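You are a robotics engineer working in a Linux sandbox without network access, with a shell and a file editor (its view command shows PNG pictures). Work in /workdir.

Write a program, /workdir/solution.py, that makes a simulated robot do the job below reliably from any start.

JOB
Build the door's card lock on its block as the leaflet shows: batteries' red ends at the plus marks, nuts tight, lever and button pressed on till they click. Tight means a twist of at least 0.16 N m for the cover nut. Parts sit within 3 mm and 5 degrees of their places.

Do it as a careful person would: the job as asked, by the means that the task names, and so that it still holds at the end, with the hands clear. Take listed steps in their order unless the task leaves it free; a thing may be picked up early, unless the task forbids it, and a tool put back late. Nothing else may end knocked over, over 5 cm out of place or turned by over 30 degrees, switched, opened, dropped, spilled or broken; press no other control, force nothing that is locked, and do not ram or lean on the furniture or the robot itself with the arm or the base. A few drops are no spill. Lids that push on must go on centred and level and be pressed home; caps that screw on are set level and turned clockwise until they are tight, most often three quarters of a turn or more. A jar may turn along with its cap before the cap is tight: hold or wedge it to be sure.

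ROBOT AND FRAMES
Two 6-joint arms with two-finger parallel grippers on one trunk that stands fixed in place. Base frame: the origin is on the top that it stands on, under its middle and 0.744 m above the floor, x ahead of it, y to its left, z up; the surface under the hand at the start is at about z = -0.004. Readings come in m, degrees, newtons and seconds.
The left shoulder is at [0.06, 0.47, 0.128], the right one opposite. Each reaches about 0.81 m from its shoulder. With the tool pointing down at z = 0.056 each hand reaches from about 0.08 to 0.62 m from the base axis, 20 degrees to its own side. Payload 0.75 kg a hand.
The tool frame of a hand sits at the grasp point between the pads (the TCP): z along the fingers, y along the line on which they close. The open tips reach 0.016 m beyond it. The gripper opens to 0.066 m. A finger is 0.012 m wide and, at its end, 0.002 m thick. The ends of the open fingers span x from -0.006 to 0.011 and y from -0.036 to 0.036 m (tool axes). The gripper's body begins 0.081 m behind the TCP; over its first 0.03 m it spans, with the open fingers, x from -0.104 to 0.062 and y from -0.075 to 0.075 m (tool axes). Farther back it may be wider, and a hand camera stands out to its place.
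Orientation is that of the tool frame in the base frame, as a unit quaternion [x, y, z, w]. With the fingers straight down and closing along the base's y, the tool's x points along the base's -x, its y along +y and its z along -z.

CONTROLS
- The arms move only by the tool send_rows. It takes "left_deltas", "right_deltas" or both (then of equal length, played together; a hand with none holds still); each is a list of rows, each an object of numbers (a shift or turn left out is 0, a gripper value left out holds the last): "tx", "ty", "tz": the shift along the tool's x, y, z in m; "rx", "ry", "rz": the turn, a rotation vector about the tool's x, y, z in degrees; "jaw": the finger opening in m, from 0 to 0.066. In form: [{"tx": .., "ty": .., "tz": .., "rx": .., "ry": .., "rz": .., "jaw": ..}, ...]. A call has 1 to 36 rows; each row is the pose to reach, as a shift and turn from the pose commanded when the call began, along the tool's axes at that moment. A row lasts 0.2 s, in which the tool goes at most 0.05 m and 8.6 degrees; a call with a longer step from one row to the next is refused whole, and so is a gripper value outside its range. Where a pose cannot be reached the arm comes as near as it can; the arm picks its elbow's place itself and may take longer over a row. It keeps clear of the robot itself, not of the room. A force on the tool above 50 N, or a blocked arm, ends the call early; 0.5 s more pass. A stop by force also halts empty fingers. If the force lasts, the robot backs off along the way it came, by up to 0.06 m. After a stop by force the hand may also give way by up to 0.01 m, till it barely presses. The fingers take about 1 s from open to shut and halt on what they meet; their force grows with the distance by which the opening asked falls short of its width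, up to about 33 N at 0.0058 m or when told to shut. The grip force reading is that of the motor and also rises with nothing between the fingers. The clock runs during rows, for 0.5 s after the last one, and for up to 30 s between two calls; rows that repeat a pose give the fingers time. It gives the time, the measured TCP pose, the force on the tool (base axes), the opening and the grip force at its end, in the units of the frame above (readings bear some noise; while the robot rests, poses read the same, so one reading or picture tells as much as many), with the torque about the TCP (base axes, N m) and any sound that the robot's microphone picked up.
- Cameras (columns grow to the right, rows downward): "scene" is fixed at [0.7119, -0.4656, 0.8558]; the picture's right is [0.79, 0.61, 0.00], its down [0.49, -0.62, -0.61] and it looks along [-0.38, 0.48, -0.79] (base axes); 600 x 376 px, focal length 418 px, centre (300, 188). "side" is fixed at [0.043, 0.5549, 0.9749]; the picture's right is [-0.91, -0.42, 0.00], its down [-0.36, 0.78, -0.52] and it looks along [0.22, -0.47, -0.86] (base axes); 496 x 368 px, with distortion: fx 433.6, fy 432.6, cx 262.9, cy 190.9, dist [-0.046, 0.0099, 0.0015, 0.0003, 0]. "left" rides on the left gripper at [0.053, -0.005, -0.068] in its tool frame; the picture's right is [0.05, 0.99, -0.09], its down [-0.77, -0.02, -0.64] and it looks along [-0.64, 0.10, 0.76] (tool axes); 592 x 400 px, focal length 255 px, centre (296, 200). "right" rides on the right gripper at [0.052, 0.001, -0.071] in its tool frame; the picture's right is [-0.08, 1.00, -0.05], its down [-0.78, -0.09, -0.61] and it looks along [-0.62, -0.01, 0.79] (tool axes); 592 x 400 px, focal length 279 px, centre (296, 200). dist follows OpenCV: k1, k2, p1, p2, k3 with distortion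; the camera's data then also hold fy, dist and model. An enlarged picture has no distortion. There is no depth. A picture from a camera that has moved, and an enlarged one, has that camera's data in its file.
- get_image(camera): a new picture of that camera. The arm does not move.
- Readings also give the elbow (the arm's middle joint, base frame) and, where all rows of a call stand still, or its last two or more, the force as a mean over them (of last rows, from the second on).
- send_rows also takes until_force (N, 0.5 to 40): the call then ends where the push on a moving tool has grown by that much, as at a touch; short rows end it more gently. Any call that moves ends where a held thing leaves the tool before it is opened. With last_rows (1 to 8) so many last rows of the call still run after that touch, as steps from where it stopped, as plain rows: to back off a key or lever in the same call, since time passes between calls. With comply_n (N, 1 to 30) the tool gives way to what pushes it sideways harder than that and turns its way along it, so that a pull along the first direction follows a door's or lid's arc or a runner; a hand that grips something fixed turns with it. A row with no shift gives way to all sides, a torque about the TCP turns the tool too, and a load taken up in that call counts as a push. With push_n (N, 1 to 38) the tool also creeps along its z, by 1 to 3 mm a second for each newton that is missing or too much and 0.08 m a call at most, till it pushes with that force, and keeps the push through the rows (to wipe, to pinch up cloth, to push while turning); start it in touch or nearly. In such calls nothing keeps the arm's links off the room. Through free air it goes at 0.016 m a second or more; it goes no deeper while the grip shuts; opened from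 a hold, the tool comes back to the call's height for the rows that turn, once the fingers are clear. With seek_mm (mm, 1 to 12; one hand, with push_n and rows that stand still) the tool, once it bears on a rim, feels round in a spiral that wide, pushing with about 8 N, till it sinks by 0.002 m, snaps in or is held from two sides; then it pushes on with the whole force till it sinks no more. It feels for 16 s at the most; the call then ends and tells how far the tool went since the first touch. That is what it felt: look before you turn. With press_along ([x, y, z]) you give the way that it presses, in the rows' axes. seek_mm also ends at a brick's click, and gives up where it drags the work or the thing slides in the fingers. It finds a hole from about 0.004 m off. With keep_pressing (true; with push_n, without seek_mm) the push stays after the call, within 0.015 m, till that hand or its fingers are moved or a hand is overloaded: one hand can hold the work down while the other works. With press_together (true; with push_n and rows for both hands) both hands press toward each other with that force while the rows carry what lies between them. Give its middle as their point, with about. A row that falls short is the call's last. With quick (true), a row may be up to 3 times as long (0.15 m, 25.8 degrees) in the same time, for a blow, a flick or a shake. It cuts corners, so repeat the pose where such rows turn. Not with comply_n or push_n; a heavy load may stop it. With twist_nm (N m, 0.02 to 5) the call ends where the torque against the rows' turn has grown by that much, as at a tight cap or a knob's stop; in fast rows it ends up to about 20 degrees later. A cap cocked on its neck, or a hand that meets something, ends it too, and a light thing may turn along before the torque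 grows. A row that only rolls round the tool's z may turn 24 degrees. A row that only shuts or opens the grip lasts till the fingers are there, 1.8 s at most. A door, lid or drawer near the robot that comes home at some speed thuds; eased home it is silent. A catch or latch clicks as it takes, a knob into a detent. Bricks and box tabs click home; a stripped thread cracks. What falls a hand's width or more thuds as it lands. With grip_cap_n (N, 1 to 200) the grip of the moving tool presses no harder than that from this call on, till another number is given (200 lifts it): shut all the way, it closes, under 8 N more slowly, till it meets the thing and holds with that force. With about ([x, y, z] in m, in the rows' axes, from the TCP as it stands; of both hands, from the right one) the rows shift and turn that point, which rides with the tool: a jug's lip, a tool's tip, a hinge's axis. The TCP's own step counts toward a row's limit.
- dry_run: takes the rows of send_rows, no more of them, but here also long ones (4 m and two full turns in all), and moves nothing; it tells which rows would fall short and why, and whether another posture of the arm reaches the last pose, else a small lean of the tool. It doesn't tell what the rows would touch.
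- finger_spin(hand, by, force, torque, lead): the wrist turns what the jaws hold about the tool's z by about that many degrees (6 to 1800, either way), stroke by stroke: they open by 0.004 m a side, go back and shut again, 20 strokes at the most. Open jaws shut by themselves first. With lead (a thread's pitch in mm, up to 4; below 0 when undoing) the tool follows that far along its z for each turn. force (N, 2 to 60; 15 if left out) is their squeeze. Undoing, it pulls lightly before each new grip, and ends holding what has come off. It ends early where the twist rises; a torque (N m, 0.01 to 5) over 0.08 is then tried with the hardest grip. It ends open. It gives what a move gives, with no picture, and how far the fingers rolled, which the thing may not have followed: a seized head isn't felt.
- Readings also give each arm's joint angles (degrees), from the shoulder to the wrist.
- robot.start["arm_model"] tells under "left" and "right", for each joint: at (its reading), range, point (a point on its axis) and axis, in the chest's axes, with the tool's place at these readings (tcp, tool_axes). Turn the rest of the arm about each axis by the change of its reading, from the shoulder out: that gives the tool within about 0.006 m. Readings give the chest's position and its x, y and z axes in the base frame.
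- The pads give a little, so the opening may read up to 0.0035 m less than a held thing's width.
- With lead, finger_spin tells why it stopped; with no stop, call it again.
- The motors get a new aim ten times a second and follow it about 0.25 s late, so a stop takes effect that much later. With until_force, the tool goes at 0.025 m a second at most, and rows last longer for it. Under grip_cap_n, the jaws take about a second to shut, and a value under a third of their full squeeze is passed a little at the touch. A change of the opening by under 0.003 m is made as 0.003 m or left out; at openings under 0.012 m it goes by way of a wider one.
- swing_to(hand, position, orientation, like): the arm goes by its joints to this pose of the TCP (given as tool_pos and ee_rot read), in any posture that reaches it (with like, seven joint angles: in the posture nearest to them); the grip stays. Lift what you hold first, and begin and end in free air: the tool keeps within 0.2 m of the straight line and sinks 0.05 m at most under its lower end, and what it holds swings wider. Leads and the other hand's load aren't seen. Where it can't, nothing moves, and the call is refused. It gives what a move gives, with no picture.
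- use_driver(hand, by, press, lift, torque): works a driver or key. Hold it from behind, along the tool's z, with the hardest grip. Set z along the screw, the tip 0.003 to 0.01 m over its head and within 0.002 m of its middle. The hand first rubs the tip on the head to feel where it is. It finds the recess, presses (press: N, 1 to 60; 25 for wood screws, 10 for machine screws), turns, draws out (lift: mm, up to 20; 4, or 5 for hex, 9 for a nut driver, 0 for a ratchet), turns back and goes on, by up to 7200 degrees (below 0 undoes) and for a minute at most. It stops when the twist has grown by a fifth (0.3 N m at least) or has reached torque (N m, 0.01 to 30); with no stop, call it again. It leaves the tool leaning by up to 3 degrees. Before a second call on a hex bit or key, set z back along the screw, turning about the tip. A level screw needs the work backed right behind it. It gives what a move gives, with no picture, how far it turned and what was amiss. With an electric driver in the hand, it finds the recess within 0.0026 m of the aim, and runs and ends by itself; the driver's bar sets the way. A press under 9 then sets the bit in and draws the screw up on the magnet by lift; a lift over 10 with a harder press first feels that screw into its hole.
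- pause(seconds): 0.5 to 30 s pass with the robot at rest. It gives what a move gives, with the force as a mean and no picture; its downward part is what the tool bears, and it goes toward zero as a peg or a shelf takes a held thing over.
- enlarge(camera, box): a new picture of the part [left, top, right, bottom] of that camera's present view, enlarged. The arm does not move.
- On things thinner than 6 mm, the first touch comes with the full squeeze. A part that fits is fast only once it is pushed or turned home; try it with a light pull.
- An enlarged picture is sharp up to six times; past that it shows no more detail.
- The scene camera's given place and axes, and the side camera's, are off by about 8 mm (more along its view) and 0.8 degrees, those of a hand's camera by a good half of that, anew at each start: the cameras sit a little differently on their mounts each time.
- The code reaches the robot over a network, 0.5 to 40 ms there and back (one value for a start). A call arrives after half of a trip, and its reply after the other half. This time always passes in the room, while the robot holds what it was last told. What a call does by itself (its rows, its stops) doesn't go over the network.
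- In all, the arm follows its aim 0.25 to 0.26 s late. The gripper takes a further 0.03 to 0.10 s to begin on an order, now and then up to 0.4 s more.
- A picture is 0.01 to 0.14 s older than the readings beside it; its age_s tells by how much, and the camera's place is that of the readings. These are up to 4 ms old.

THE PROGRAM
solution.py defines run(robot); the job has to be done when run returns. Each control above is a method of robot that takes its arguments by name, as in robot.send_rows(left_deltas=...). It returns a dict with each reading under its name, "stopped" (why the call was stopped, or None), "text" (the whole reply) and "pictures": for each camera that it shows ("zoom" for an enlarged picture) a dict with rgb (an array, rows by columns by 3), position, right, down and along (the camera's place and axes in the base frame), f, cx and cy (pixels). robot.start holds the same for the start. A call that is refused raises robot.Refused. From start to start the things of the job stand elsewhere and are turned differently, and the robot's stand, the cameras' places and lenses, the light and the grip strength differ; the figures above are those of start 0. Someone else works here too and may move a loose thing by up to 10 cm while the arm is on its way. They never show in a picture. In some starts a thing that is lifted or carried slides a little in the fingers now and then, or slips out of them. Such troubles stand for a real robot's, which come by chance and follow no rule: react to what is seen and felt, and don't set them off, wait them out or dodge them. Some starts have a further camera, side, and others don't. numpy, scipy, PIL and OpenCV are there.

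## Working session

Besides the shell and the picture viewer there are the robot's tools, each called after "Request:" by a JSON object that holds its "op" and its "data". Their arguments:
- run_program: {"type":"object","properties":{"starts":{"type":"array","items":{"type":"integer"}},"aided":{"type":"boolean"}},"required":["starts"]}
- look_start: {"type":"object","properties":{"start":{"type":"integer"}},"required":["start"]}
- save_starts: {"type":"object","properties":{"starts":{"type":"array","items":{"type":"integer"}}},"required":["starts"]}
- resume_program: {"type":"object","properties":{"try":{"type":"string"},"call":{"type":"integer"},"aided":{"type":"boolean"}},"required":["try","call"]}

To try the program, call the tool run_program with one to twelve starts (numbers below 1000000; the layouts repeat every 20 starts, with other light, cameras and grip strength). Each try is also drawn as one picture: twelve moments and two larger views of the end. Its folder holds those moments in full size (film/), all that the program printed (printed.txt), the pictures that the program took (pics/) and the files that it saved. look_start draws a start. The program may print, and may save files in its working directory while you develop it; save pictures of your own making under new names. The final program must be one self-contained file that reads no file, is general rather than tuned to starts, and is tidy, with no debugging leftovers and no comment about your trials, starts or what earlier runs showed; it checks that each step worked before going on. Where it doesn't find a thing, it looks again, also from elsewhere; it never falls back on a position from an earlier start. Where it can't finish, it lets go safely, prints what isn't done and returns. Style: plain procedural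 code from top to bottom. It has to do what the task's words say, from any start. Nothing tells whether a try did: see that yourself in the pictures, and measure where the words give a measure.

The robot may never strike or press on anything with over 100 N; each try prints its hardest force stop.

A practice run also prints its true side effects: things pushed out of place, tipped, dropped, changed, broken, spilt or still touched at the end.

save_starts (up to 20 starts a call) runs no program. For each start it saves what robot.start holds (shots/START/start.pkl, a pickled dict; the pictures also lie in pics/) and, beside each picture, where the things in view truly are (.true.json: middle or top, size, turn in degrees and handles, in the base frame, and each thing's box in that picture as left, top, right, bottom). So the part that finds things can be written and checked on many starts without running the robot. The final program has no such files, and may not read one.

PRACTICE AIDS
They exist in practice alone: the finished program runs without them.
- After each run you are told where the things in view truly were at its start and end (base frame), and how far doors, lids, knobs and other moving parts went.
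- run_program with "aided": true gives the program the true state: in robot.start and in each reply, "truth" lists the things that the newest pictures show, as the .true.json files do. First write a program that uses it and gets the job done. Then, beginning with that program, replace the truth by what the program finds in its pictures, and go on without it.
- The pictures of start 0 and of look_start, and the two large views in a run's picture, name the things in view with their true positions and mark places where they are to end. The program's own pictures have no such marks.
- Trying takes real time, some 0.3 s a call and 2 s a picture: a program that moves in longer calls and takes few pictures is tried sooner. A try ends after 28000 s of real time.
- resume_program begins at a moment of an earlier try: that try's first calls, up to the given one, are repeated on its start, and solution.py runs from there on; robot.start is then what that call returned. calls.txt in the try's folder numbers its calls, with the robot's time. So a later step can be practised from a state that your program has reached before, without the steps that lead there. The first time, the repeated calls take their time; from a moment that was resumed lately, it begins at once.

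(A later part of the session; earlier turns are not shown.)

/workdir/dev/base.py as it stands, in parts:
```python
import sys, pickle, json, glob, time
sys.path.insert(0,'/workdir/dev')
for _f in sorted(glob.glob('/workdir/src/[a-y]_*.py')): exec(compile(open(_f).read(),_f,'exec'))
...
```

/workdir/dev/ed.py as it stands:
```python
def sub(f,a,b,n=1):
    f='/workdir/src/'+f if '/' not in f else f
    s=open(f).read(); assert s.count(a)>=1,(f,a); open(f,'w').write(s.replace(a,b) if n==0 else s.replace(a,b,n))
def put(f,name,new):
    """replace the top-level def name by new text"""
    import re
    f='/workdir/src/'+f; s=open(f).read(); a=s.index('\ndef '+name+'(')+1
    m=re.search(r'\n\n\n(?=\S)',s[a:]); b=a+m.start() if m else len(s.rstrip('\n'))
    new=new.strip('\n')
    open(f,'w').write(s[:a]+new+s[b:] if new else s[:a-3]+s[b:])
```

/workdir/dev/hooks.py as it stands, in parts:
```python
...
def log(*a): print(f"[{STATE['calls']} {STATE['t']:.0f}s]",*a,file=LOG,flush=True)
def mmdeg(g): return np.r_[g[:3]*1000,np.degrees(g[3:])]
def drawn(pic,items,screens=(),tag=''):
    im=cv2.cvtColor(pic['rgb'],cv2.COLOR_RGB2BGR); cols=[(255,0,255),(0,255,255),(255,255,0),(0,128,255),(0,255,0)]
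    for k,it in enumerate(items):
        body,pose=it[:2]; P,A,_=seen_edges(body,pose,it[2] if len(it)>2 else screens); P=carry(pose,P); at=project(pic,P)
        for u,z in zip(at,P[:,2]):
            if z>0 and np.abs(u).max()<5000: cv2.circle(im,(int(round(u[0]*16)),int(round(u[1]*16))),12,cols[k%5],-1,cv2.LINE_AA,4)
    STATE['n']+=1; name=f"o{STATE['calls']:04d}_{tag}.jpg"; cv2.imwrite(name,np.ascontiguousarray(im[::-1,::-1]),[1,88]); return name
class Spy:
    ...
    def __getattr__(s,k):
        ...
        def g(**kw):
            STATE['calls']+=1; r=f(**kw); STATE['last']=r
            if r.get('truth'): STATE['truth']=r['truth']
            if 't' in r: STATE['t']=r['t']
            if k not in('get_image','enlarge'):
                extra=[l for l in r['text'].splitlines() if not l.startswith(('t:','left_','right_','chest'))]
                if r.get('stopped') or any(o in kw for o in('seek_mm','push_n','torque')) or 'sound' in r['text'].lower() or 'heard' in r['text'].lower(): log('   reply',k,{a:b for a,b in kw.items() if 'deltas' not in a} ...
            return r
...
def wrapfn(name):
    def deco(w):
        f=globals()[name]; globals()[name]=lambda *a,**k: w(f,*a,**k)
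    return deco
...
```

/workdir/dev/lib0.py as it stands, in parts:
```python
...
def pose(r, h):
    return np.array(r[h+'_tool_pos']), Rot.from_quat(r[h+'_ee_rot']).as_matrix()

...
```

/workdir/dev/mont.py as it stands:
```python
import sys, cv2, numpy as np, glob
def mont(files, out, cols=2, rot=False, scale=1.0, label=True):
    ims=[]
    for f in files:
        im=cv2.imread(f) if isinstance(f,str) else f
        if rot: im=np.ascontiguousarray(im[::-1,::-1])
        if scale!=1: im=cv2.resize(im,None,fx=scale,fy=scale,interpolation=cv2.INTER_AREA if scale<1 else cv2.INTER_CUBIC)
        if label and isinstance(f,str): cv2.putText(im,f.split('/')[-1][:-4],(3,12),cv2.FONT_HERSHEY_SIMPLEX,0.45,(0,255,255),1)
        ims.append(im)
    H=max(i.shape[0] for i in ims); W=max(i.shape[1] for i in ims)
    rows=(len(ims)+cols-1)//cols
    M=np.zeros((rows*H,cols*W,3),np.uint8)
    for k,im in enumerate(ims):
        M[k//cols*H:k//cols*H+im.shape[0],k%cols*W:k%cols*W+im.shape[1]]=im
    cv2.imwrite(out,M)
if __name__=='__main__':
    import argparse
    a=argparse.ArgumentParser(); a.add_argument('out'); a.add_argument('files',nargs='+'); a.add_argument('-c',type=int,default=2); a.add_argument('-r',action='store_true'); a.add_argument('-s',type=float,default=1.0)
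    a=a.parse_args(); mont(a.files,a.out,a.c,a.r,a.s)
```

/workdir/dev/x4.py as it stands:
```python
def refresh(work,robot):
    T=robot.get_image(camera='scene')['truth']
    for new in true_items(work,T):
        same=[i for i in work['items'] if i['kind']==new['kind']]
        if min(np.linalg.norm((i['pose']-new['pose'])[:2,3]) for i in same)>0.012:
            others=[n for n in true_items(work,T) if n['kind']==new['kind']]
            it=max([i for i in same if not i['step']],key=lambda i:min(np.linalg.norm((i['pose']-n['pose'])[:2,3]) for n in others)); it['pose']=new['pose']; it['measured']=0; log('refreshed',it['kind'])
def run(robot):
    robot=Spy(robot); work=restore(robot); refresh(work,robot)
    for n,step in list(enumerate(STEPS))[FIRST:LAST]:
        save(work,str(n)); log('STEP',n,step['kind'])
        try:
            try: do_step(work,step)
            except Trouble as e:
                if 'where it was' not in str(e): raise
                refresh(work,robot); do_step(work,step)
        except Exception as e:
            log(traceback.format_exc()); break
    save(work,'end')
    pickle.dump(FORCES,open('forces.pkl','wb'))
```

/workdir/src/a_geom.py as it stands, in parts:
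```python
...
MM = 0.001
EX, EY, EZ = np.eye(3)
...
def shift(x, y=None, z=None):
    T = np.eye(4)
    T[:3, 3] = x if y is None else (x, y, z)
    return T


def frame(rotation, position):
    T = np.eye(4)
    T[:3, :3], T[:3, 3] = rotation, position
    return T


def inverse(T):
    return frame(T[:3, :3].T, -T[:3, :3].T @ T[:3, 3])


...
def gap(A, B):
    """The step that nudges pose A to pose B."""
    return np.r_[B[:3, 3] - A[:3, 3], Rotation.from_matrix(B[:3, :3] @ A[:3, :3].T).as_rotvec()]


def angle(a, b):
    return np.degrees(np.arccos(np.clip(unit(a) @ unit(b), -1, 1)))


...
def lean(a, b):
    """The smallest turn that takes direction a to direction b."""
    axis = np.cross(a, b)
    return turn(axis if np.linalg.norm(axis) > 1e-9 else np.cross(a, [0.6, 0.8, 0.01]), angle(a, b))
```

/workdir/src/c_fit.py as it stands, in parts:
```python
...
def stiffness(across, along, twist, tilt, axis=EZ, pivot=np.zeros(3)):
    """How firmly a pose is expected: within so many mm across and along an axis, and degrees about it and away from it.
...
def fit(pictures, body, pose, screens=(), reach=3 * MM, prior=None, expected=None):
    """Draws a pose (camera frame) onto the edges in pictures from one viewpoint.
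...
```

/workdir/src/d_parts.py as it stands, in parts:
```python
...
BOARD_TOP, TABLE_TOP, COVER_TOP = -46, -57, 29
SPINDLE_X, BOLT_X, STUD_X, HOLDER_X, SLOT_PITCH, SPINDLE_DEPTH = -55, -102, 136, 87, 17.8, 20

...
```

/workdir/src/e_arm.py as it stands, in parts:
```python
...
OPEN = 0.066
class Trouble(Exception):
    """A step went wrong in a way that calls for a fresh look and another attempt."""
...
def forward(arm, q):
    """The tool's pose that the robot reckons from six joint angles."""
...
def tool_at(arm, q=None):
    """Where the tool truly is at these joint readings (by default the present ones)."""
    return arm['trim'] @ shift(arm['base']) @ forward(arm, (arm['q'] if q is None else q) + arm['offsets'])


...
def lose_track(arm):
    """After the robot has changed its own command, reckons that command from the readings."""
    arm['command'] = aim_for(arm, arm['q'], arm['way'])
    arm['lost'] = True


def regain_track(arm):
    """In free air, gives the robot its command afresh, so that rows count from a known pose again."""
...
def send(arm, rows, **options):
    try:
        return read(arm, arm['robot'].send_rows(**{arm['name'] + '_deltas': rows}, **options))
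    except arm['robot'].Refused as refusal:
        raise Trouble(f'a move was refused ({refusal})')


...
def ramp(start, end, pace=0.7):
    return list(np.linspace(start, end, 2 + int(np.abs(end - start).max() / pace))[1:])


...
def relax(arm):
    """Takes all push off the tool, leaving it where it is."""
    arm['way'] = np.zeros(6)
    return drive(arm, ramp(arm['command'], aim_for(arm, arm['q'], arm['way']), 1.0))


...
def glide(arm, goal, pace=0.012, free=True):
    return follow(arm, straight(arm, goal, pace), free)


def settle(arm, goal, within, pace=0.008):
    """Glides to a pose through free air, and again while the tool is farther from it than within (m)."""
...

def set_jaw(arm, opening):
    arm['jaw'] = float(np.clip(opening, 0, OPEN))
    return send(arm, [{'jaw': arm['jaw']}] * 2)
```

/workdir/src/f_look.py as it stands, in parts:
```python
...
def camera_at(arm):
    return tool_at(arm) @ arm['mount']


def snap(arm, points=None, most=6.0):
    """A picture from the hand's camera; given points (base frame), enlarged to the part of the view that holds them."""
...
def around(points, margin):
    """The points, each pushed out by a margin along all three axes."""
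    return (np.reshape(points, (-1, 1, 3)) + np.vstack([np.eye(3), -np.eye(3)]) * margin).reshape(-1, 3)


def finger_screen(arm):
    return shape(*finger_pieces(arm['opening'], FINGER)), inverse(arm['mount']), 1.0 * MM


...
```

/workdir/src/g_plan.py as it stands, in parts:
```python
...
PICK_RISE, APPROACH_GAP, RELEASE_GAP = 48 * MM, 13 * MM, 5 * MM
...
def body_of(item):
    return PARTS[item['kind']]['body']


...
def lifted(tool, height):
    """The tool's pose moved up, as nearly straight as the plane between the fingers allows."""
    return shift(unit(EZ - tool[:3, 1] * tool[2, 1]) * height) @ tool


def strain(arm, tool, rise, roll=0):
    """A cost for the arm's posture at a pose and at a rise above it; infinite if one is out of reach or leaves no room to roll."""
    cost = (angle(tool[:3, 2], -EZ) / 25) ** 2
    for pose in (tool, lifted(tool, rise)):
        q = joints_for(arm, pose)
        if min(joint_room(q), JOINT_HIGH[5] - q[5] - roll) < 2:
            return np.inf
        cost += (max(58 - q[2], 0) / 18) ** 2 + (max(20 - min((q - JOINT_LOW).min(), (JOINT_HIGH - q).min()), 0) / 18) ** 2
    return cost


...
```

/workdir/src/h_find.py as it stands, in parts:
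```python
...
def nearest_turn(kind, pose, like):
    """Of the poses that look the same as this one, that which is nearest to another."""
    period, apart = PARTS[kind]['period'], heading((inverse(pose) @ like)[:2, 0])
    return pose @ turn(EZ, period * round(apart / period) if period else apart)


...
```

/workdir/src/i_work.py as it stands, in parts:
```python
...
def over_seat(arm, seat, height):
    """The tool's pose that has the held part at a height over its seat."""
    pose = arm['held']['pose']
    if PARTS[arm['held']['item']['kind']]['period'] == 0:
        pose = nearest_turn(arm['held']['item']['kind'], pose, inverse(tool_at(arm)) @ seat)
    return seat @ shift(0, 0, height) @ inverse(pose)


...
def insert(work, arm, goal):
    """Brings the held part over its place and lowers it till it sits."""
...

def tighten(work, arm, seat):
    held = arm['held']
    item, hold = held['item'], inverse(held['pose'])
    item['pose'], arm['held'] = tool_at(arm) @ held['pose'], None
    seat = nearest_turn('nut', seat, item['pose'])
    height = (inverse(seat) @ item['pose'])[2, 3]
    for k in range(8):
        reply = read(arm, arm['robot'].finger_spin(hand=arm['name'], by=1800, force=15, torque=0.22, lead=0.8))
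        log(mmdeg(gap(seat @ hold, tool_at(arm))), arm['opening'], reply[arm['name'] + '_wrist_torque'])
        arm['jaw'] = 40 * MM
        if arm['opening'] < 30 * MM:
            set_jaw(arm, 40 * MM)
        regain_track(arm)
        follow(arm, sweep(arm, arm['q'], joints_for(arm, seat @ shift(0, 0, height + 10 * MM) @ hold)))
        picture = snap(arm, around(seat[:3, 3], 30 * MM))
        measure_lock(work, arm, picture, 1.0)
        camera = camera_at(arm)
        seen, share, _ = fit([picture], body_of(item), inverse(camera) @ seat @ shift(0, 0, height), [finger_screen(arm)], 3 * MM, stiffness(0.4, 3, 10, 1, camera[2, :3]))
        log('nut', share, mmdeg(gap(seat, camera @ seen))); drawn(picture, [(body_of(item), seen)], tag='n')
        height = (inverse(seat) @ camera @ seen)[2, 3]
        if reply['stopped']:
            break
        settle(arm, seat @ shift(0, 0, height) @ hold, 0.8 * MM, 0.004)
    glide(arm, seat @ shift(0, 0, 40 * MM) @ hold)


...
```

```bash
cd /workdir && cat runs/022_start2/log.txt | cut -c1-260
```

```text
[334 0s] STEP 10 cover
[334 0s] plan cover right w 36.00000000000001 tilt -8 direct q [ 66.  30.  81.  -2.  75. -22.] cpu 0.1
[336 603s]   travel right err [ 0.77 -0.74 -1.82 -0.01 -0.03 -0.33] q [ 66.  26.  78.  -2.  82. -22.] took 603
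[337 603s]  measure cover True share 0.78 moved [-0.21 -2.77  0.41  0.05  0.28  0.53] tilt 0.3 rest 0.1
[338 606s]   glide err [-0.98  1.    1.89  0.16  0.15  0.43] F [-0.6  0.6  3.4] z 69.1
[339 606s]  measure cover True share 0.72 moved [-0.17 -0.11  0.17 -0.   -0.06  0.01] tilt 0.2 rest 0.3
[340 608s]   glide err [ 0.07  0.4   0.59 -0.21  0.08  0.36] F [0.1 0.7 3. ] z 52.3
[342 612s]   feel  err [ 0.59 -0.08  0.59  0.23 -0.29 -0.46] F [  2.    3.7 -10.2] z 64.2
[343 614s]   glide err [ 0.16 -0.01  1.32 -0.04 -0.08 -0.18] F [ 1.1  3.  -9.7] z 101.5
[344 614s]  held share 0.63 open 35.7 moved [-0.04 -0.15 -0.03  0.    0.04 -0.08]
[346 622s]   travel right err [-0.19 -0.02  0.62  0.38 -0.12 -0.14] q [ 55.  18.  77.   7.  77. 144.] took 9
[347 622s]  held share 0.66 open 35.7 moved [-0.01  0.08  0.04 -0.1   0.02 -0.04]
[347 622s]  lock share 0.38 trim [-2.34 -0.6  -0.34 -0.19  0.03  0.03]
[348 626s]   glide err [-0.84  0.32 -0.49 -0.16  0.01  0.13] F [-8.7 -9.7 -8.8] z 166.5
[349 628s]   glide err [ 0.41 -0.3  -2.68 -0.13  0.13 -0.1 ] F [-5.5 -6.4 -5.3] z 124.3
[350 628s]  held share 0.67 open 35.7 moved [ 0.11  0.07 -0.15 -0.11  0.05  0.  ]
[350 628s]  lock share 0.66 trim [ 0.42  0.03 -0.14  0.   -0.02 -0.  ]
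[351 630s]   glide err [ 0.48  0.07 -1.48 -0.01  0.17  0.32] F [ 3.7  3.  -1.8] z 122.2
[352 632s]   glide err [ 0.6  -0.32  2.43 -0.07 -0.23 -0.25] F [12.1 13.  -3.4] z 123.7
[353 634s]   feel  err [-0.79  0.54 -0.18  0.05 -0.2   0.23] F [-2.7 -3.5 -2.7] z 111.7
[354 636s]   glide err [ 0.99  0.03  0.12 -0.02 -0.    0.13] F [ -9.2 -10.   -6.6] z 112.0
[355 636s]  held share 0.66 open 35.7 moved [-0.06  0.03  0.01 -0.07 -0.03 -0.02]
[355 636s]  lock share 0.60 trim [ 0.13 -0.   -0.04 -0.01 -0.    0.02]
[356 637s]   glide err [-1.    0.38 -1.01 -0.2   0.08  0.14] F [-4.7 -5.1 -4.6] z 109.2
[357 638s]   glide err [ 0.06 -0.32 -0.44  0.01  0.02 -0.  ] F [-1.2 -2.  -2.8] z 108.6
[358 641s]   feel  err [ 0.26  0.25  1.95  0.19 -0.11  0.02] F [ 0.1  0.8 -1.7] z 97.3
[359 642s]   feel  err [0.45 0.03 0.46 0.04 0.03 0.02] F [-1.4 -1.2 -2.1] z 95.3
[360 644s]   PRESS 7.5 err [ 0.24  0.23 -0.15  0.11 -0.04 -0.  ] F [-1.5 -1.5  9.4]
[361 645s]   relax moved [ 0.   0.   0.1 -0.  -0.  -0. ] F [2.8 3.6 2.7]
[363 648s]   feel  err [-0.92 -0.48 -4.57 -0.34  0.39  0.05] F [ 1.6  2.  -5.1] z 104.2
[364 650s]   glide err [ 0.22 -0.08 -4.59 -0.23  0.18 -0.31] F [-6.3 -5.7 -4.6] z 157.6
[365 650s]  lock share 0.57 trim [-0.89 -0.99 -0.11 -0.03 -0.03  0.05]
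[365 650s] SEATED cover share 0.78 moved [ 0.1   0.08 -0.03 -0.02 -0.13  0.02] at [-0.07  0.11 -2.03  0.13 -0.03  0.02]
[365 650s] STEP 11 nut
[365 650s] plan nut right w 20.0 tilt 0 direct q [ 36.   1. 132.   2.  45. -92.] cpu 0.0
[367 660s]   travel right err [ 0.99  0.67  2.44  0.06 -0.42  0.1 ] q [ 36.  -6. 128.   1.  56. -92.] took 10
[368 660s]  measure nut True share 0.50 moved [-2.98 -3.61  0.24 -0.82 -0.02  0.  ] tilt 0.8 rest 0.1
[369 662s]   glide err [-0.31  0.87  0.67  0.1   0.14  0.17] F [0.2 0.9 3.4] z 41.2
[370 662s]  measure nut True share 0.67 moved [-0.32  0.27 -0.21  0.2  -0.21  0.  ] tilt 0.7 rest -0.1
[371 664s]   glide err [-0.13  0.6   0.78  0.11  0.13 -0.19] F [ 1.2 -0.2  3.5] z 21.7
[373 668s]   feel  err [-0.88 -0.74 -2.46 -0.25  0.18 -0.05] F [-0.4  0.1 -6.1] z 30.4
[374 670s]   glide err [ 0.28 -0.7  -3.04 -0.42  0.18 -0.27] F [ 0.7  0.2 -6.8] z 63.3
[375 670s]  held share 0.76 open 18.8 moved [-0.17 -0.16 -0.66  0.2  -0.26 -2.07]
[376 676s]   travel right err [-0.01 -1.59  0.06 -0.06 -0.08  0.19] q [38. 18. 84.  2. 76. 25.] took 6
[377 676s]  held share 0.66 open 18.8 moved [-0.03  0.01  0.03 -0.07 -0.04 -0.13]
[377 676s]  lock share 0.57 trim [-0.19 -0.01  0.04  0.   -0.09 -0.03]
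[378 678s]   glide err [ 0.57 -0.39  0.16  0.09 -0.26  0.1 ] F [1.  0.4 3. ] z 113.3
[379 678s]  held share 0.66 open 18.8 moved [-0.08 -0.01  0.04  0.02 -0.21  0.01]
[379 678s]  lock share 0.67 trim [-0.32 -0.1  -0.18  0.    0.    0.  ]
[380 679s]   glide err [-0.65  0.3  -0.65  0.07  0.24 -0.11] F [-1.6 -1.   1.5] z 109.4
[381 680s]   glide err [-0.35  0.59 -0.22 -0.19  0.41  0.22] F [-3.6 -2.   1.3] z 107.4
[382 682s]   feel  err [-0.28 -0.4   0.71 -0.41  0.37 -0.04] F [-1.6 -0.5  5.9] z 99.9
[383 749s]    reply finger_spin {'hand': 'right', 'by': 1800, 'force': 15, 'torque': 0.22, 'lead': 0.8} None stops so far: 5, the hardest at 52 N | fingers rolled: 383.0 | strokes: 4
[383 749s] [  -0.16   -0.69    0.25   -1.73    0.47 -128.49] 0.066 [-0.19, 0.11, 0.01]
[386 756s]  lock share 0.18 trim [0. 0. 0. 0. 0. 0.]
[386 756s] nut 0.7364976044406122 [-0.32 -0.39  3.76  0.53  0.05 -1.03]
[387 758s]   glide err [ 0.51  0.02 -0.09 -0.11 -0.16  0.13] F [1.2 0.3 2. ] z 98.9
[388 824s]    reply finger_spin {'hand': 'right', 'by': 1800, 'force': 15, 'torque': 0.22, 'lead': 0.8} None stops so far: 5, the hardest at 52 N | fingers rolled: 133.0 | strokes: 5
[388 824s] [  -1.09    1.18   -1.17   -2.2     0.03 -113.97] 0.066 [-0.11, 0.22, 0.03]
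[391 830s]  lock share 0.18 trim [0. 0. 0. 0. 0. 0.]
[391 830s] nut 0.42512018904675636 [-0.25 -0.18  0.35  0.64 -0.72  4.72]
[392 832s]   glide err [ 0.59 -0.18  0.92 -0.1  -0.02  0.3 ] F [ 0.5 -0.6  3. ] z 96.5
[393 834s]   glide err [-0.31 -0.28 -1.07 -0.16  0.06  0.2 ] F [1.1 1.  4.1] z 94.5
[394 835s]   glide err [-0.31 -0.28 -1.07 -0.16  0.06  0.2 ] F [1.  0.9 3.1] z 94.5
[395 836s]   glide err [-0.31 -0.28 -1.07 -0.16  0.06  0.2 ] F [1.7 0.3 3.6] z 94.5
[396 909s]    reply finger_spin {'hand': 'right', 'by': 1800, 'force': 15, 'torque': 0.22, 'lead': 0.8} None stops so far: 5, the hardest at 52 N | fingers rolled: 386.0 | strokes: 5
[396 909s] [  -0.52    1.69   -0.61   -2.46    0.23 -136.18] 0.0659 [-0.09, 0.0, -0.02]
[399 916s]  lock share 0.15 trim [0. 0. 0. 0. 0. 0.]
[399 916s] nut 0.6438661483680006 [-0.62 -0.18  1.36  0.51 -1.51  2.51]
[400 918s]   glide err [ 1.21  1.73  1.37  0.15 -0.33  0.4 ] F [0.2 0.  2.6] z 98.0
[401 919s]   glide err [ 0.49  0.62 -0.91  0.04 -0.04  0.17] F [1.6 1.1 2.9] z 95.7
[402 920s]   glide err [-0.02  0.02 -1.   -0.02  0.04  0.07] F [ 6.9  6.  -1.6] z 95.6
[403 989s]    reply finger_spin {'hand': 'right', 'by': 1800, 'force': 15, 'torque': 0.22, 'lead': 0.8} the grip shut on nothing stops so far: 5, the hardest at 52 N | fingers rolled: 132.0 | strokes: 4 | stopped: the grip shut on nothing
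[403 989s] [   2.     -6.88   -2.63   -3.5     1.86 -154.31] 0.0319 [-0.1, -0.11, -0.26]
[406 1001s]  lock share 0.12 trim [0. 0. 0. 0. 0. 0.]
[406 1001s] nut 0.11426214871759205 [-0.   -0.02  2.09  0.09 -0.07 -0.21]
[407 1003s]   glide err [ -1.15   1.82 -23.01   2.28   1.5    0.15] F [ 0.4  2.2 -4.8] z 112.2
[408 1003s]  lock share 0.10 trim [0. 0. 0. 0. 0. 0.]
[408 1003s] SEATED nut share 0.10 moved [ 0.09 -0.26  0.03  0.14  0.05 -0.5 ] at [136.26   0.07  29.03   0.11   0.14 104.5 ]
[408 1003s] STEP 12 nut
[408 1003s] plan nut right w 20.0 tilt 0 ('via', array([0.24, 0.  , 0.  ])) q [ 12.   2. 131.   2.  46. 145.] cpu 0.2
[409 1011s]   travel right err [  0.87  -1.32 -24.81   2.08   2.49   0.14] q [ 10.  -0. 128.   5.  53. 141.] took 8
[410 1011s]  measure nut False share 0.00 moved [0. 0. 0. 0. 0. 0.] tilt 0.0 rest 0.0
[411 1011s] Traceback (most recent call last):
  File "solution.py", line 1560, in run
    try: do_step(work,step)
         ~~~~~~~^^^^^^^^^^^
  File "solution.py", line 1389, in do_step
    arm, stop = pick(work, item, goal)
                ~~~~^^^^^^^^^^^^^^^^^^
  File "solution.py", line 1154, in pick
    raise Trouble(f"the {item['kind']} is not where it was")
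<run_path>.Trouble: the nut is not where it was

During handling of the above exception, another exception occurred:

Traceback (most recent call last):
  File "solution.py", line 1563, in run
    refresh(work,robot); do_step(work,step)
    ~~~~~~~^^^^^^^^^^^^
  File "solution.py", line 1554, in refresh
    it=max([i for i in same if not i['step']],key=lambda i:min(np.linalg.norm((i['pose']-n['pose'])[:2,3]) for n in others)); it['pose']=new['pose']; it['measured']=0; log('refreshed',it['kind'])
ValueError: max() iterable argument is empty
```

```bash
cd /workdir && R=runs/022_start2; python3 dev/mont.py v/a.png $R/o0355_h_cover.jpg $R/o0386_c.jpg $R/o0386_n.jpg $R/o0391_n.jpg $R/o0399_n.jpg $R/o0406_n.jpg -c 2 -s 1.0; tail -32 $R/calls.txt | tr '\n' ';'
```

```text
380 679.1 s send_rows;381 680.5 s send_rows;382 682.4 s send_rows;383 749.3 s finger_spin;384 750.0 s swing_to;385 755.6 s send_rows;386 755.6 s enlarge;387 758.1 s send_rows;388 824.0 s finger_spin;389 824.7 s swing_to;390 829.8 s send_rows;391 829.9 s enlarge;392 832.4 s send_rows;393 833.7 s send_rows;394 835.0 s send_rows;395 836.4 s send_rows;396 909.0 s finger_spin;397 909.7 s swing_to;398 915.5 s send_rows;399 915.5 s enlarge;400 917.6 s send_rows;401 918.9 s send_rows;402 920.5 s send_rows;403 989.4 s finger_spin;404 994.8 s swing_to;405 1001.4 s send_rows;406 1001.4 s enlarge;407 1002.7 s send_rows;408 1002.7 s enlarge;409 1010.8 s send_rows;410 1010.8 s enlarge;411 1011.0 s get_image;
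```

View /workdir/v/a.png

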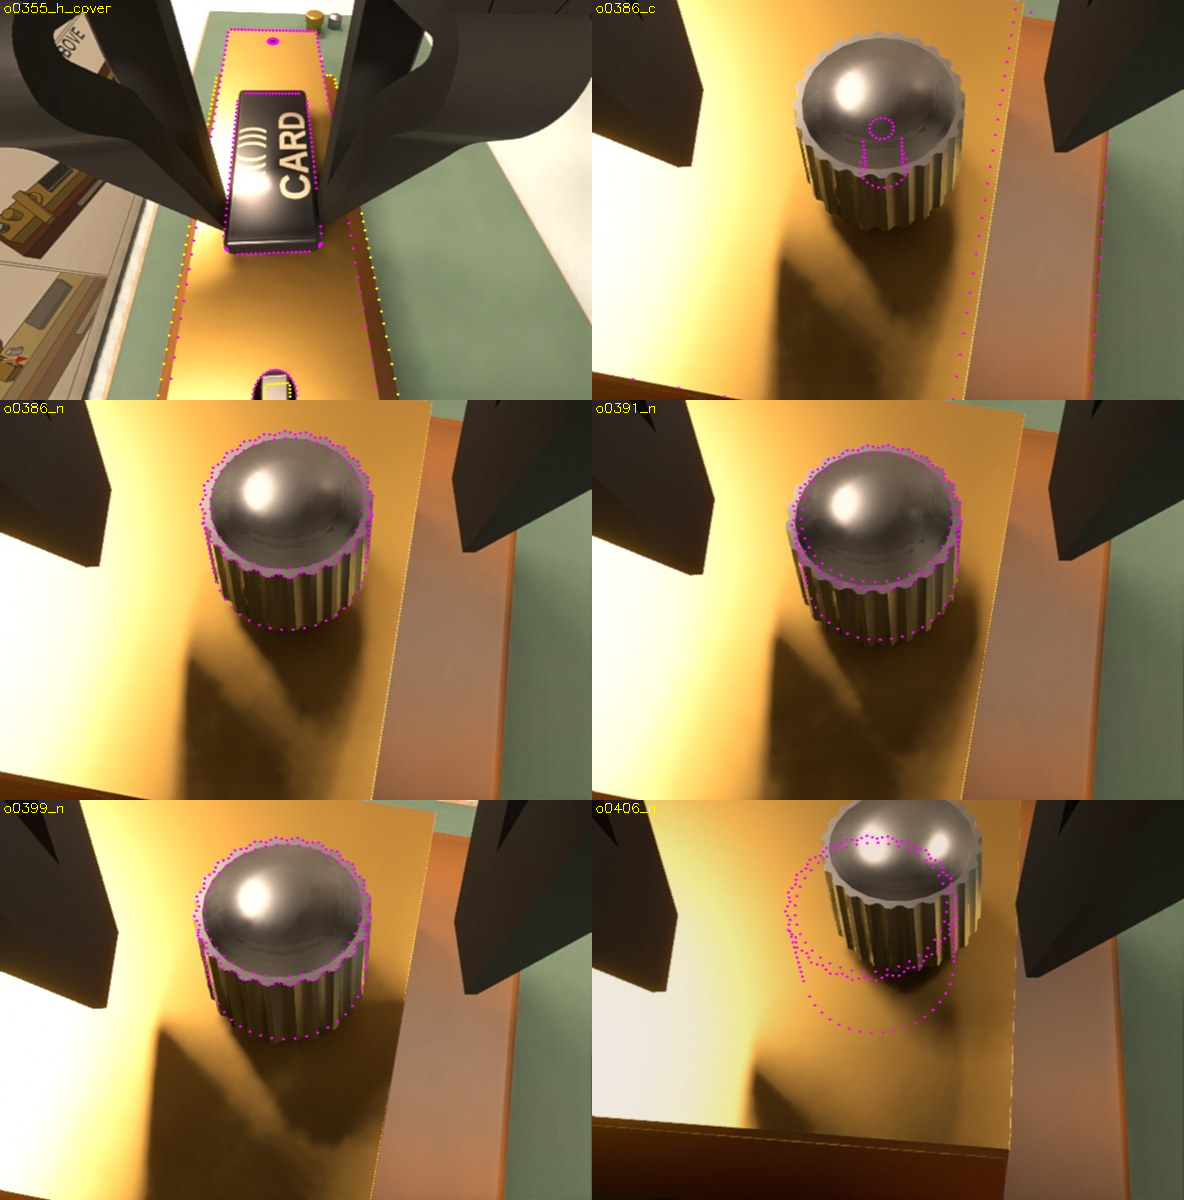

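```bash
cd /workdir && python3 - <<'EOF'
import sys; sys.path.insert(0,'dev')
from ed import *
sub('g_plan.py',"JOINT_HIGH[5] - q[5] - roll","JOINT_HIGH[5] - arm['sense'] * q[5] - roll")
sub('e_arm.py','''def set_jaw(arm, opening):
    arm['jaw'] = float(np.clip(opening, 0, OPEN))
    return send(arm, [{'jaw': arm['jaw']}] * 2)''','''def set_jaw(arm, opening, **options):
    arm['jaw'] = float(np.clip(opening, 0, OPEN))
    return send(arm, [{'jaw': arm['jaw']}] * 2, **options)


def roll(arm, by, pace=22):
    """Turns the wrist alone, clockwise as seen from behind.  Gives the twist that it then meets (N m)."""
    rows = [{'rz': float(a)} for a in ramp(0, by, pace)]
    reply = send(arm, rows + rows[-1:])
    arm['command'] = arm['command'] + (0, 0, 0, 0, 0, arm['sense'] * by)
    arm['way'][5] = arm['sense'] * np.sign(by)
    if reply['stopped']:
        lose_track(arm)
        raise Trouble('the wrist was stopped')
    return -np.array(reply[arm['name'] + '_wrist_torque']) @ forward(arm, arm['q'])[:3, 2]''')
put('i_work.py','tighten','''
def tighten(work, arm, seat):
    held = arm['held']
    item, hold = held['item'], inverse(held['pose'])
    item['pose'], arm['held'] = tool_at(arm) @ held['pose'], None
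    seat = nearest_turn('nut', seat, item['pose'])
    height = (inverse(seat) @ item['pose'])[2, 3]
    T0 = tool_at(arm)
    def note(tag, tw): log(tag, 'twist %.3f' % tw, 'q6 %.1f' % arm['q'][5], 'lag %.2f' % (arm['command'] - arm['q'])[5], (tool_at(arm) - T0)[:3, 3] * 1000, 'tilt %.2f' % angle(tool_at(arm)[:3, 2], -EZ), 'F', arm['force'], 'open %.1f' % (arm['opening'] * 1000), STATE['last'].get(arm['name'] + '_finger_force'))
    for k in range(9):
        set_jaw(arm, 0, grip_cap_n=10)
        note('stroke', roll(arm, 168 - arm['sense'] * arm['q'][5]))
        set_jaw(arm, 28 * MM)
        note('back', roll(arm, -336))
        picture = snap(arm, around(seat[:3, 3], 30 * MM))
        camera = camera_at(arm)
        seen, share, _ = fit([picture], body_of(item), inverse(camera) @ seat @ shift(0, 0, max(height - 0.7 * MM, 0)), [finger_screen(arm)], 1.5 * MM, stiffness(0.4, 3, 10, 1, camera[2, :3]))
        log('nut', share, mmdeg(gap(seat, camera @ seen))); drawn(picture, [(body_of(item), seen)], tag='n')
        height = (inverse(seat) @ camera @ seen)[2, 3]
    set_jaw(arm, 0, grip_cap_n=200)
    for k in range(30):
        note('step', roll(arm, 2 if k < 20 else 10, 2))
    set_jaw(arm, 30 * MM)
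    glide(arm, shift(0, 0, 40 * MM) @ tool_at(arm))
''')
EOF
python3 dev/build.py dev/hooks.py dev/aid.py dev/x4.py runs/022_start2/state_365_11.pkl FIRST=11 LAST=15
```

```text
1584 lines
```

Request:
{"op": "resume_program", "data": {"try": "022_start2", "call": 365, "aided": true}}

```text
start 2: the program ran to its end; ended at 760 s after 55 calls; force stops 0; side effects: none; picture: runs/023_start2/film.png
truly, at the start (base frame, m): square spindle middle [0.431, 0.189, 0.038], turned -87.0 degrees; spring cassette middle [0.281, 0.296, 0.01], turned -85.0 degrees; clutch wheel middle [0.314, 0.163, 0.01], turned 20.0 degrees; bolt bush middle [0.364, 0.32, 0.01], turned -162.0 degrees; lock motor middle [0.291, 0.226, 0.014], turned -49.0 degrees; reader circuit middle [0.475, 0.291, 0.012], turned -127.0 degrees; battery holder middle [0.458, -0.395, 0.011], turned -132.0 degrees; lock battery middle [0.224, -0.371, 0.011], turned -169.0 degrees; lock battery middle [0.37, -0.332, 0.011], turned 3.0 degrees; lock battery middle [0.259, -0.241, 0.011], turned 20.0 degrees; lock cover middle [0.255, -0.065, 0.025], turned 94.0 degrees; cover nut middle [0.288, -0.302, 0.012], turned 133.0 degrees; cover nut middle [0.342, -0.408, 0.012], turned -128.0 degrees; bolt button middle [0.373, -0.39, 0.015], turned 91.0 degrees; lock lever middle [0.19, 0.175, 0.016], turned 31.0 degrees; lock block middle [0.4, -0.054, 0.046], turned -86.0 degrees
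truly, at the end (base frame, m): square spindle middle [0.401, 0.002, 0.064], turned -83.0 degrees; spring cassette middle [0.401, 0.002, 0.056], turned -173.0 degrees; clutch wheel middle [0.401, 0.002, 0.068], turned 95.0 degrees; bolt bush middle [0.395, 0.049, 0.056], turned -166.0 degrees; lock motor middle [0.405, -0.041, 0.06], turned 97.0 degrees; reader circuit middle [0.41, -0.077, 0.058], turned -83.0 degrees; lock cover middle [0.407, -0.051, 0.069], turned -83.0 degrees; cover nut middle [0.423, -0.187, 0.087], turned 12.0 degrees; cover nut middle [0.342, -0.407, 0.012], turned -128.0 degrees; bolt button middle [0.373, -0.39, 0.015], turned 91.0 degrees; lock lever middle [0.19, 0.175, 0.016], turned 31.0 degrees; lock block middle [0.407, -0.052, 0.046], turned -83.0 degrees; door lock work board middle [0.34, -0.058, 0.009], turned -86.0 degrees; card lock leaflet middle [0.614, -0.037, 0.125], turned -86.0 degrees
```

```bash
cd /workdir && cat runs/023_start2/log.txt | cut -c1-200 | grep -v "glide\|held share"
```

```text
[366 0s] STEP 11 nut
[366 0s] plan nut right w 20.0 tilt 0 direct q [ 36.   1. 132.   2.  45. -92.] cpu 0.0
[368 660s]   travel right err [ 0.58  0.77  2.24  0.07 -0.29  0.25] q [ 36.  -6. 128.   1.  56. -92.] took 660
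[369 660s]  measure nut True share 0.46 moved [-3.17 -3.64  0.24 -0.53 -0.23  0.  ] tilt 0.6 rest 0.1
[371 662s]  measure nut True share 0.65 moved [ 0.05  0.19  0.12  0.1  -0.02  0.  ] tilt 0.5 rest 0.3
[374 668s]   feel  err [-0.85 -1.04 -2.63 -0.5   0.37 -0.29] F [-1.  -0.3 -6.5] z 30.6
[377 676s]   travel right err [-0.29 -0.62  0.99 -0.03 -0.01  0.09] q [38. 18. 84.  2. 76. 26.] took 6
[378 676s]  lock share 0.61 trim [-0.43 -0.36 -0.25  0.05 -0.09  0.02]
[380 678s]  lock share 0.73 trim [ 0.28  0.16  0.01  0.01 -0.01 -0.01]
[383 682s]   feel  err [-0.12 -0.39  0.43 -0.36  0.37  0.03] F [-0.1 -1.   6.5] z 100.0
[385 685s] stroke twist 0.053 q6 167.7 lag 0.47 [-0.22 -0.59 -3.  ] tilt 0.71 F [-4.2 -3.7  1.5] open 18.1 8.0
[387 690s] back twist -0.015 q6 -167.7 lag -0.17 [-0.12  1.32 -3.93] tilt 0.41 F [3.1 2.6 3.2] open 28.1 0.2
[388 690s] nut 0.6941233164524979 [ 0.2   0.04  4.54  0.26 -0.42  0.37]
[390 696s] stroke twist 0.026 q6 167.7 lag 0.45 [ 0.37  0.32 -5.03] tilt 0.31 F [-4.6 -4.4  0.6] open 19.4 8.6
[392 701s] back twist -0.031 q6 -167.6 lag -0.19 [-0.92  1.12 -4.92] tilt 0.51 F [-0.1  0.1  0.9] open 28.4 0.1
[393 701s] nut 0.6660186139398141 [ 0.15  0.02  3.57  0.18 -0.36 -2.71]
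[395 707s] stroke twist 0.024 q6 167.8 lag 0.26 [-0.13  0.02 -5.22] tilt 0.51 F [ 0.  -1.1  1.2] open 18.1 8.1
[397 712s] back twist -0.011 q6 -167.7 lag -0.21 [-0.63  0.72 -5.12] tilt 0.51 F [ 0.1 -0.6  0.2] open 28.1 0.0
[398 712s] nut 0.6770371098679954 [ 0.16  0.14  2.96  0.28 -0.41  2.62]
[400 717s] stroke twist 0.043 q6 167.6 lag 0.43 [-0.13  0.02 -5.52] tilt 0.51 F [-2.1 -2.9  0.5] open 19.2 9.2
[402 722s] back twist -0.005 q6 -167.8 lag -0.16 [-1.12  0.61 -5.32] tilt 0.61 F [-4.5 -4.2 -1.4] open 28.3 0.1
[403 722s] nut 0.6917352546557742 [ 0.24  0.05  2.2   0.21 -0.54 -0.45]
[405 728s] stroke twist -0.005 q6 167.7 lag 0.36 [-0.33 -0.39 -5.3 ] tilt 0.71 F [-4.9 -5.  -0.4] open 18.4 9.4
[407 734s] back twist -0.041 q6 -167.7 lag -0.24 [-0.53 -0.19 -5.31] tilt 0.71 F [-2.8 -2.8 -0.3] open 28.4 0.1
[408 734s] nut 0.6438684440637513 [ 0.02  0.05  1.58  0.34 -0.38  4.79]
[410 739s] stroke twist 0.033 q6 167.8 lag 0.41 [-1.32 -1.6  -5.76] tilt 1.21 F [-4.7 -3.9  0.1] open 18.1 9.5
[412 744s] back twist -0.036 q6 -167.5 lag -0.32 [-0.63 -0.29 -5.8 ] tilt 0.81 F [0.1 0.4 1.2] open 28.1 0.0
[413 744s] nut 0.6716170361224719 [-0.    0.05  0.8   0.31 -0.5   0.42]
[415 750s] stroke twist 0.015 q6 167.7 lag 0.25 [-0.13  0.22 -5.82] tilt 0.51 F [-2.1 -2.6  0.7] open 19.4 9.1
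[417 755s] back twist -0.014 q6 -167.8 lag -0.16 [-0.43  0.52 -5.82] tilt 0.61 F [-2.8 -1.1 -0.9] open 28.4 0.1
[418 755s] nut 0.6813308183167004 [ 0.03  0.05  0.14  0.11 -0.61 -2.83]
[420 760s]    reply send_rows {} stopped in row 10 (right hand): the held thing left the tool; the commanded pose is now the measured one right joints allow a turn about the tool's z of: [150.0, -200.
[420 760s] Traceback (most recent call last):
  File "solution.py", line 1571, in run
    try: do_step(work,step)
         ~~~~~~~^^^^^^^^^^^
  File "solution.py", line 1406, in do_step
    tighten(work, arm, seat)
    ~~~~~~~^^^^^^^^^^^^^^^^^
  File "solution.py", line 1368, in tighten
    note('stroke', roll(arm, 168 - arm['sense'] * arm['q'][5]))
                   ~~~~^^^^^^^^^^^^^^^^^^^^^^^^^^^^^^^^^^^^^^^
  File "solution.py", line 814, in roll
    raise Trouble('the wrist was stopped')
<run_path>.Trouble: the wrist was stopped
```

```bash
cd /workdir && cat > solution.py <<'EOF'
import numpy as np
def run(robot):
    L=open('log.txt','w')
    r=robot.send_rows(right_deltas=[{'jaw':0}]*2,grip_cap_n=200)
    p0=np.array(r['right_tool_pos'])
    for k in range(70):
        r=robot.send_rows(right_deltas=[{'rz':3}]*3)
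        tw=r['right_wrist_torque'][2]
        print(r['right_joint angles'][6],tw,r['right_opening'],r['right_finger_force'],((np.array(r['right_tool_pos'])-p0)*1000).round(1),r['stopped'],[l for l in r['text'].splitlines() if not l.startswith(('t:','left_','right_','chest','stops so','right joints'))],file=L,flush=True)
        if abs(tw)>0.9 or r['stopped']: break
    print(r['text'],file=L,flush=True)
    robot.get_image(camera='right')
EOF
```

```text
(no output)
```

Request:
{"op": "resume_program", "data": {"try": "023_start2", "call": 418, "aided": true}}

```text
start 2: the program ran to its end; ended at 805 s after 45 calls; force stops 0; side effects: wj lock nut is still touched; picture: runs/024_start2/film.png
truly, at the start (base frame, m): square spindle middle [0.431, 0.189, 0.038], turned -87.0 degrees; spring cassette middle [0.281, 0.296, 0.01], turned -85.0 degrees; clutch wheel middle [0.314, 0.163, 0.01], turned 20.0 degrees; bolt bush middle [0.364, 0.32, 0.01], turned -162.0 degrees; lock motor middle [0.291, 0.226, 0.014], turned -49.0 degrees; reader circuit middle [0.475, 0.291, 0.012], turned -127.0 degrees; battery holder middle [0.458, -0.395, 0.011], turned -132.0 degrees; lock battery middle [0.224, -0.371, 0.011], turned -169.0 degrees; lock battery middle [0.37, -0.332, 0.011], turned 3.0 degrees; lock battery middle [0.259, -0.241, 0.011], turned 20.0 degrees; lock cover middle [0.255, -0.065, 0.025], turned 94.0 degrees; cover nut middle [0.288, -0.302, 0.012], turned 133.0 degrees; cover nut middle [0.342, -0.408, 0.012], turned -128.0 degrees; bolt button middle [0.373, -0.39, 0.015], turned 91.0 degrees; lock lever middle [0.19, 0.175, 0.016], turned 31.0 degrees; lock block middle [0.4, -0.054, 0.046], turned -86.0 degrees
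truly, at the end (base frame, m): square spindle middle [0.398, 0.005, 0.064], turned -85.0 degrees; lock cover middle [0.404, -0.049, 0.069], turned -85.0 degrees; cover nut middle [0.416, -0.185, 0.087], turned -7.0 degrees; cover nut middle [0.343, -0.407, 0.012], turned -128.0 degrees; bolt button middle [0.374, -0.39, 0.015], turned 91.0 degrees; lock lever middle [0.191, 0.175, 0.016], turned 31.0 degrees; lock block middle [0.403, -0.05, 0.046], turned -85.0 degrees; door lock work board middle [0.341, -0.058, 0.009], turned -86.0 degrees; card lock leaflet middle [0.614, -0.037, 0.125], turned -86.0 degrees
```

```bash
cd /workdir && cat runs/024_start2/log.txt | cut -c1-200
```

```text
-165.9 0.02 0.0175 33.3 [0. 0. 0.] None []
-162.6 0.04 0.0175 32.8 [0. 0. 0.] None []
-159.3 0.05 0.0175 32.7 [0. 0. 0.] None []
-156.4 0.02 0.0175 32.9 [0. 0. 0.] None []
-153.6 0.06 0.0175 32.7 [0. 0. 0.] None []
-150.8 0.03 0.0175 33.4 [0. 0. 0.] None []
-147.7 0.04 0.0175 33.0 [0. 0. 0.] None []
-144.8 0.06 0.0175 33.3 [0. 0. 0.] None []
-141.8 0.06 0.0175 32.6 [0. 0. 0.] None []
-139.1 0.1 0.0175 33.6 [0. 0. 0.] None []
-136.1 0.1 0.0175 33.1 [0. 0. 0.] None []
-133.4 0.13 0.0175 32.6 [0. 0. 0.] None []
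-130.4 0.2 0.0175 33.3 [0. 0. 0.] None []
-127.3 0.17 0.0175 33.0 [0.  0.1 0. ] None []
-124.5 0.22 0.0176 32.4 [0.  0.1 0. ] None []
-121.7 0.26 0.0176 32.8 [0.  0.1 0. ] None []
-119.1 0.25 0.0176 33.2 [0.  0.1 0. ] None []
-116.1 0.26 0.0176 33.1 [0.  0.1 0. ] None []
-113.3 0.29 0.0176 33.2 [0.  0.1 0. ] None []
-110.6 0.36 0.0176 32.9 [0.  0.1 0. ] None []
-107.5 0.35 0.0176 33.1 [0.1 0.  0. ] None []
-104.6 0.35 0.0177 32.5 [0.2 0.  0. ] None []
-101.6 0.39 0.0178 32.7 [0.3 0.1 0. ] None []
-98.4 0.33 0.018 32.8 [ 0.6 -0.2  0. ] None []
-95.2 0.31 0.0183 33.3 [ 1.  -0.6  0. ] None []
-92.0 0.29 0.0184 32.8 [ 1.2 -1.   0. ] None []
-88.8 0.28 0.0185 33.4 [ 1.6 -1.5  0. ] None []
-84.4 0.05 0.0181 33.1 [ 1.9 -2.2 -0.1] None []
-81.7 0.14 0.0181 32.9 [ 2.  -2.7 -0.2] None []
-78.3 0.0 0.0177 33.0 [ 1.9 -3.4 -0.3] None []
-75.5 0.06 0.0174 32.4 [ 1.9 -3.9 -0.3] None []
-73.3 0.23 0.0172 33.4 [ 1.7 -4.5 -0.3] None []
-70.7 0.2 0.0172 33.0 [ 1.7 -4.9 -0.3] None []
-67.5 0.2 0.017 33.2 [ 2.  -5.4 -0.4] None []
-65.2 0.29 0.017 33.4 [ 2.1 -5.7 -0.4] None []
-61.6 0.22 0.0166 32.7 [ 1.7 -6.5 -0.2] None []
-59.2 0.29 0.0166 32.7 [ 1.6 -6.9 -0.3] None []
-55.5 0.21 0.0162 32.6 [ 1.2 -7.4 -0.5] None []
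-51.5 0.06 0.0155 32.3 [ 0.7 -8.1 -0.7] None []
-48.9 0.11 0.015 33.5 [ 0.4 -8.5 -0.7] None []
-45.8 0.1 0.0146 32.7 [ 0.5 -8.8 -0.8] None []
-43.2 0.14 0.0144 33.1 [ 0.3 -9.1 -0.8] None []
-39.3 -0.01 0.0 23.9 [  3.  -12.2  -0.6] stopped in row 3 (right hand): the held thing left the tool; the commanded pose is now the measured one ['stopped in row 3 (right hand): the held thing left th
t: 804.7
left_tool_pos: [0.2905, 0.423, 0.2138]
left_ee_rot: [0.182, 0.983, 0.014, 0.008]
left_force: [-0.3, -0.2, -0.8]
left_mean force: [-0.33, 0.38, 0.15]
left_wrist_torque: [-0.06, -0.01, 0.01]
left_opening: 0.0268
left_finger_force: 0.1
left_joint angles: [12.9, -24.0, 0.0, 116.5, -1.6, 86.7, -8.1]
left_elbow: [-0.006, 0.4849, 0.4259]
right_tool_pos: [0.4125, -0.1992, 0.0962]
right_ee_rot: [-0.616, 0.787, 0.008, -0.005]
right_force: [-3.1, -2.2, -1.2]
right_mean force: [-7.43, -10.13, 0.84]
right_wrist_torque: [0.09, -0.2, -0.01]
right_opening: 0.0
right_finger_force: 23.9
right_joint angles: [37.1, 20.6, 0.0, 87.3, 0.9, 72.7, -39.3]
right_elbow: [0.188, -0.3731, 0.3879]
right joints allow a turn about the tool's z of: [210.0, -130.0]
chest position: [0.0001, -0.0002, 0.1279]
chest axes: [[1.0, 0.0, 0.0], [0.0, 1.0, 0.0], [0.0, 0.0, 1.0]]
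stops so far: 5, the hardest at 52 N
stopped in row 3 (right hand): the held thing left the tool; the commanded pose is now the measured one
```

```bash
cd /workdir
python3 - <<'EOF'
import sys; sys.path.insert(0,'dev')
from ed import *
put('e_arm.py','roll','''
def roll(arm, by, pace, **options):
    """Turns the wrist alone, clockwise as seen from behind, by pace degrees a row."""
    rows = [{'rz': float(a)} for a in ramp(0, by, pace)]
    reply = send(arm, rows + rows[-1:], **options)
    arm['command'] = arm['command'] + (0, 0, 0, 0, 0, arm['sense'] * by)
    arm['way'][5] = arm['sense'] * np.sign(by)
    if reply['stopped']:
        lose_track(arm)
    return reply


def twist_on(arm):
    """The twist against a clockwise roll (N m), as a mean of some readings."""
    torques = [send(arm, [{'rz': 0}])[arm['name'] + '_wrist_torque'] for _ in range(3)]
    return -np.mean(torques, axis=0) @ forward(arm, arm['q'])[:3, 2]
''')
put('i_work.py','tighten','''
def snug(arm, idle):
    """Turns a nut that has come down by small steps, till it is tight or slips in the fingers.  Gives the most twist that it took."""
    start, twists = tool_at(arm), [twist_on(arm) - idle]
    while twists[-1] < TWIST_AIM and len(twists) < 8 and np.linalg.norm(gap(start, tool_at(arm))[:2]) < 1.5 * MM:
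        roll(arm, 2.5, 2.5)
        twists.append(twist_on(arm) - idle)
    roll(arm, -1.5, 2.5)
    return max(twists)


def tighten(arm, seat):
    """Screws the held nut down its stud in long strokes of the wrist, makes it tight and takes the hand off it."""
    place, width = over_seat(arm, seat, 3 * MM)[:3, 3], arm['held']['width']
    arm['held']['item']['pose'], arm['held'] = seat, None
    idle, twist = [0.03], 0
    for _ in range(14):
        if roll(arm, 150 - arm['sense'] * arm['q'][5], 9.2, twist_nm=0.06)['stopped']:
            twist = snug(arm, np.mean(idle))
        set_jaw(arm, width + APPROACH_GAP)
        if arm['lost']:
            regain_track(arm)
        if twist > TWIST_LEAST:
            break
        roll(arm, -170 - arm['sense'] * arm['q'][5], 22)
        settle(arm, frame((lean(tool_at(arm)[:3, 2], -EZ) @ tool_at(arm))[:3, :3], place), 1.0 * MM)
        relax(arm)
        roll(arm, 3, 3)
        idle.append(twist_on(arm))
        set_jaw(arm, 0)
    glide(arm, lifted(tool_at(arm), 40 * MM), 0.008, free=False)
    if twist <= TWIST_LEAST:
        raise Trouble("the nut won't get tight")
''')
sub('i_work.py','tighten(work, arm, seat)','tighten(arm, seat)')
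sub('d_parts.py',"SPINDLE_X, BOLT_X,","TWIST_AIM, TWIST_LEAST = 0.235, 0.19  # N m, with a margin over the 0.16 that counts as tight\nSPINDLE_X, BOLT_X,")
EOF
cat >> dev/hooks.py <<'EOF'
@wrapfn('twist_on')
def _(f,arm):
    r=f(arm); log('  twist %.3f'%r,'q6 %.1f'%arm['q'][5],tool_at(arm)[:3,3]*1000,'open %.1f'%(arm['opening']*1000),'F',arm['force']); return r
EOF
python3 - <<'EOF'
import sys; sys.path.insert(0,'/workdir/dev')
from ed import *
sub('/workdir/dev/hooks.py',"('t:','left_','right_','chest')","('t:','left_','right_','chest','stops so','left joints','right joints')")
sub('/workdir/dev/hooks.py',"if r.get('stopped') or any(","if extra or r.get('stopped') or any(")
EOF
python3 dev/build.py dev/hooks.py dev/aid.py dev/x4.py runs/022_start2/state_365_11.pkl FIRST=11 LAST=15
```

```text
1602 lines
```

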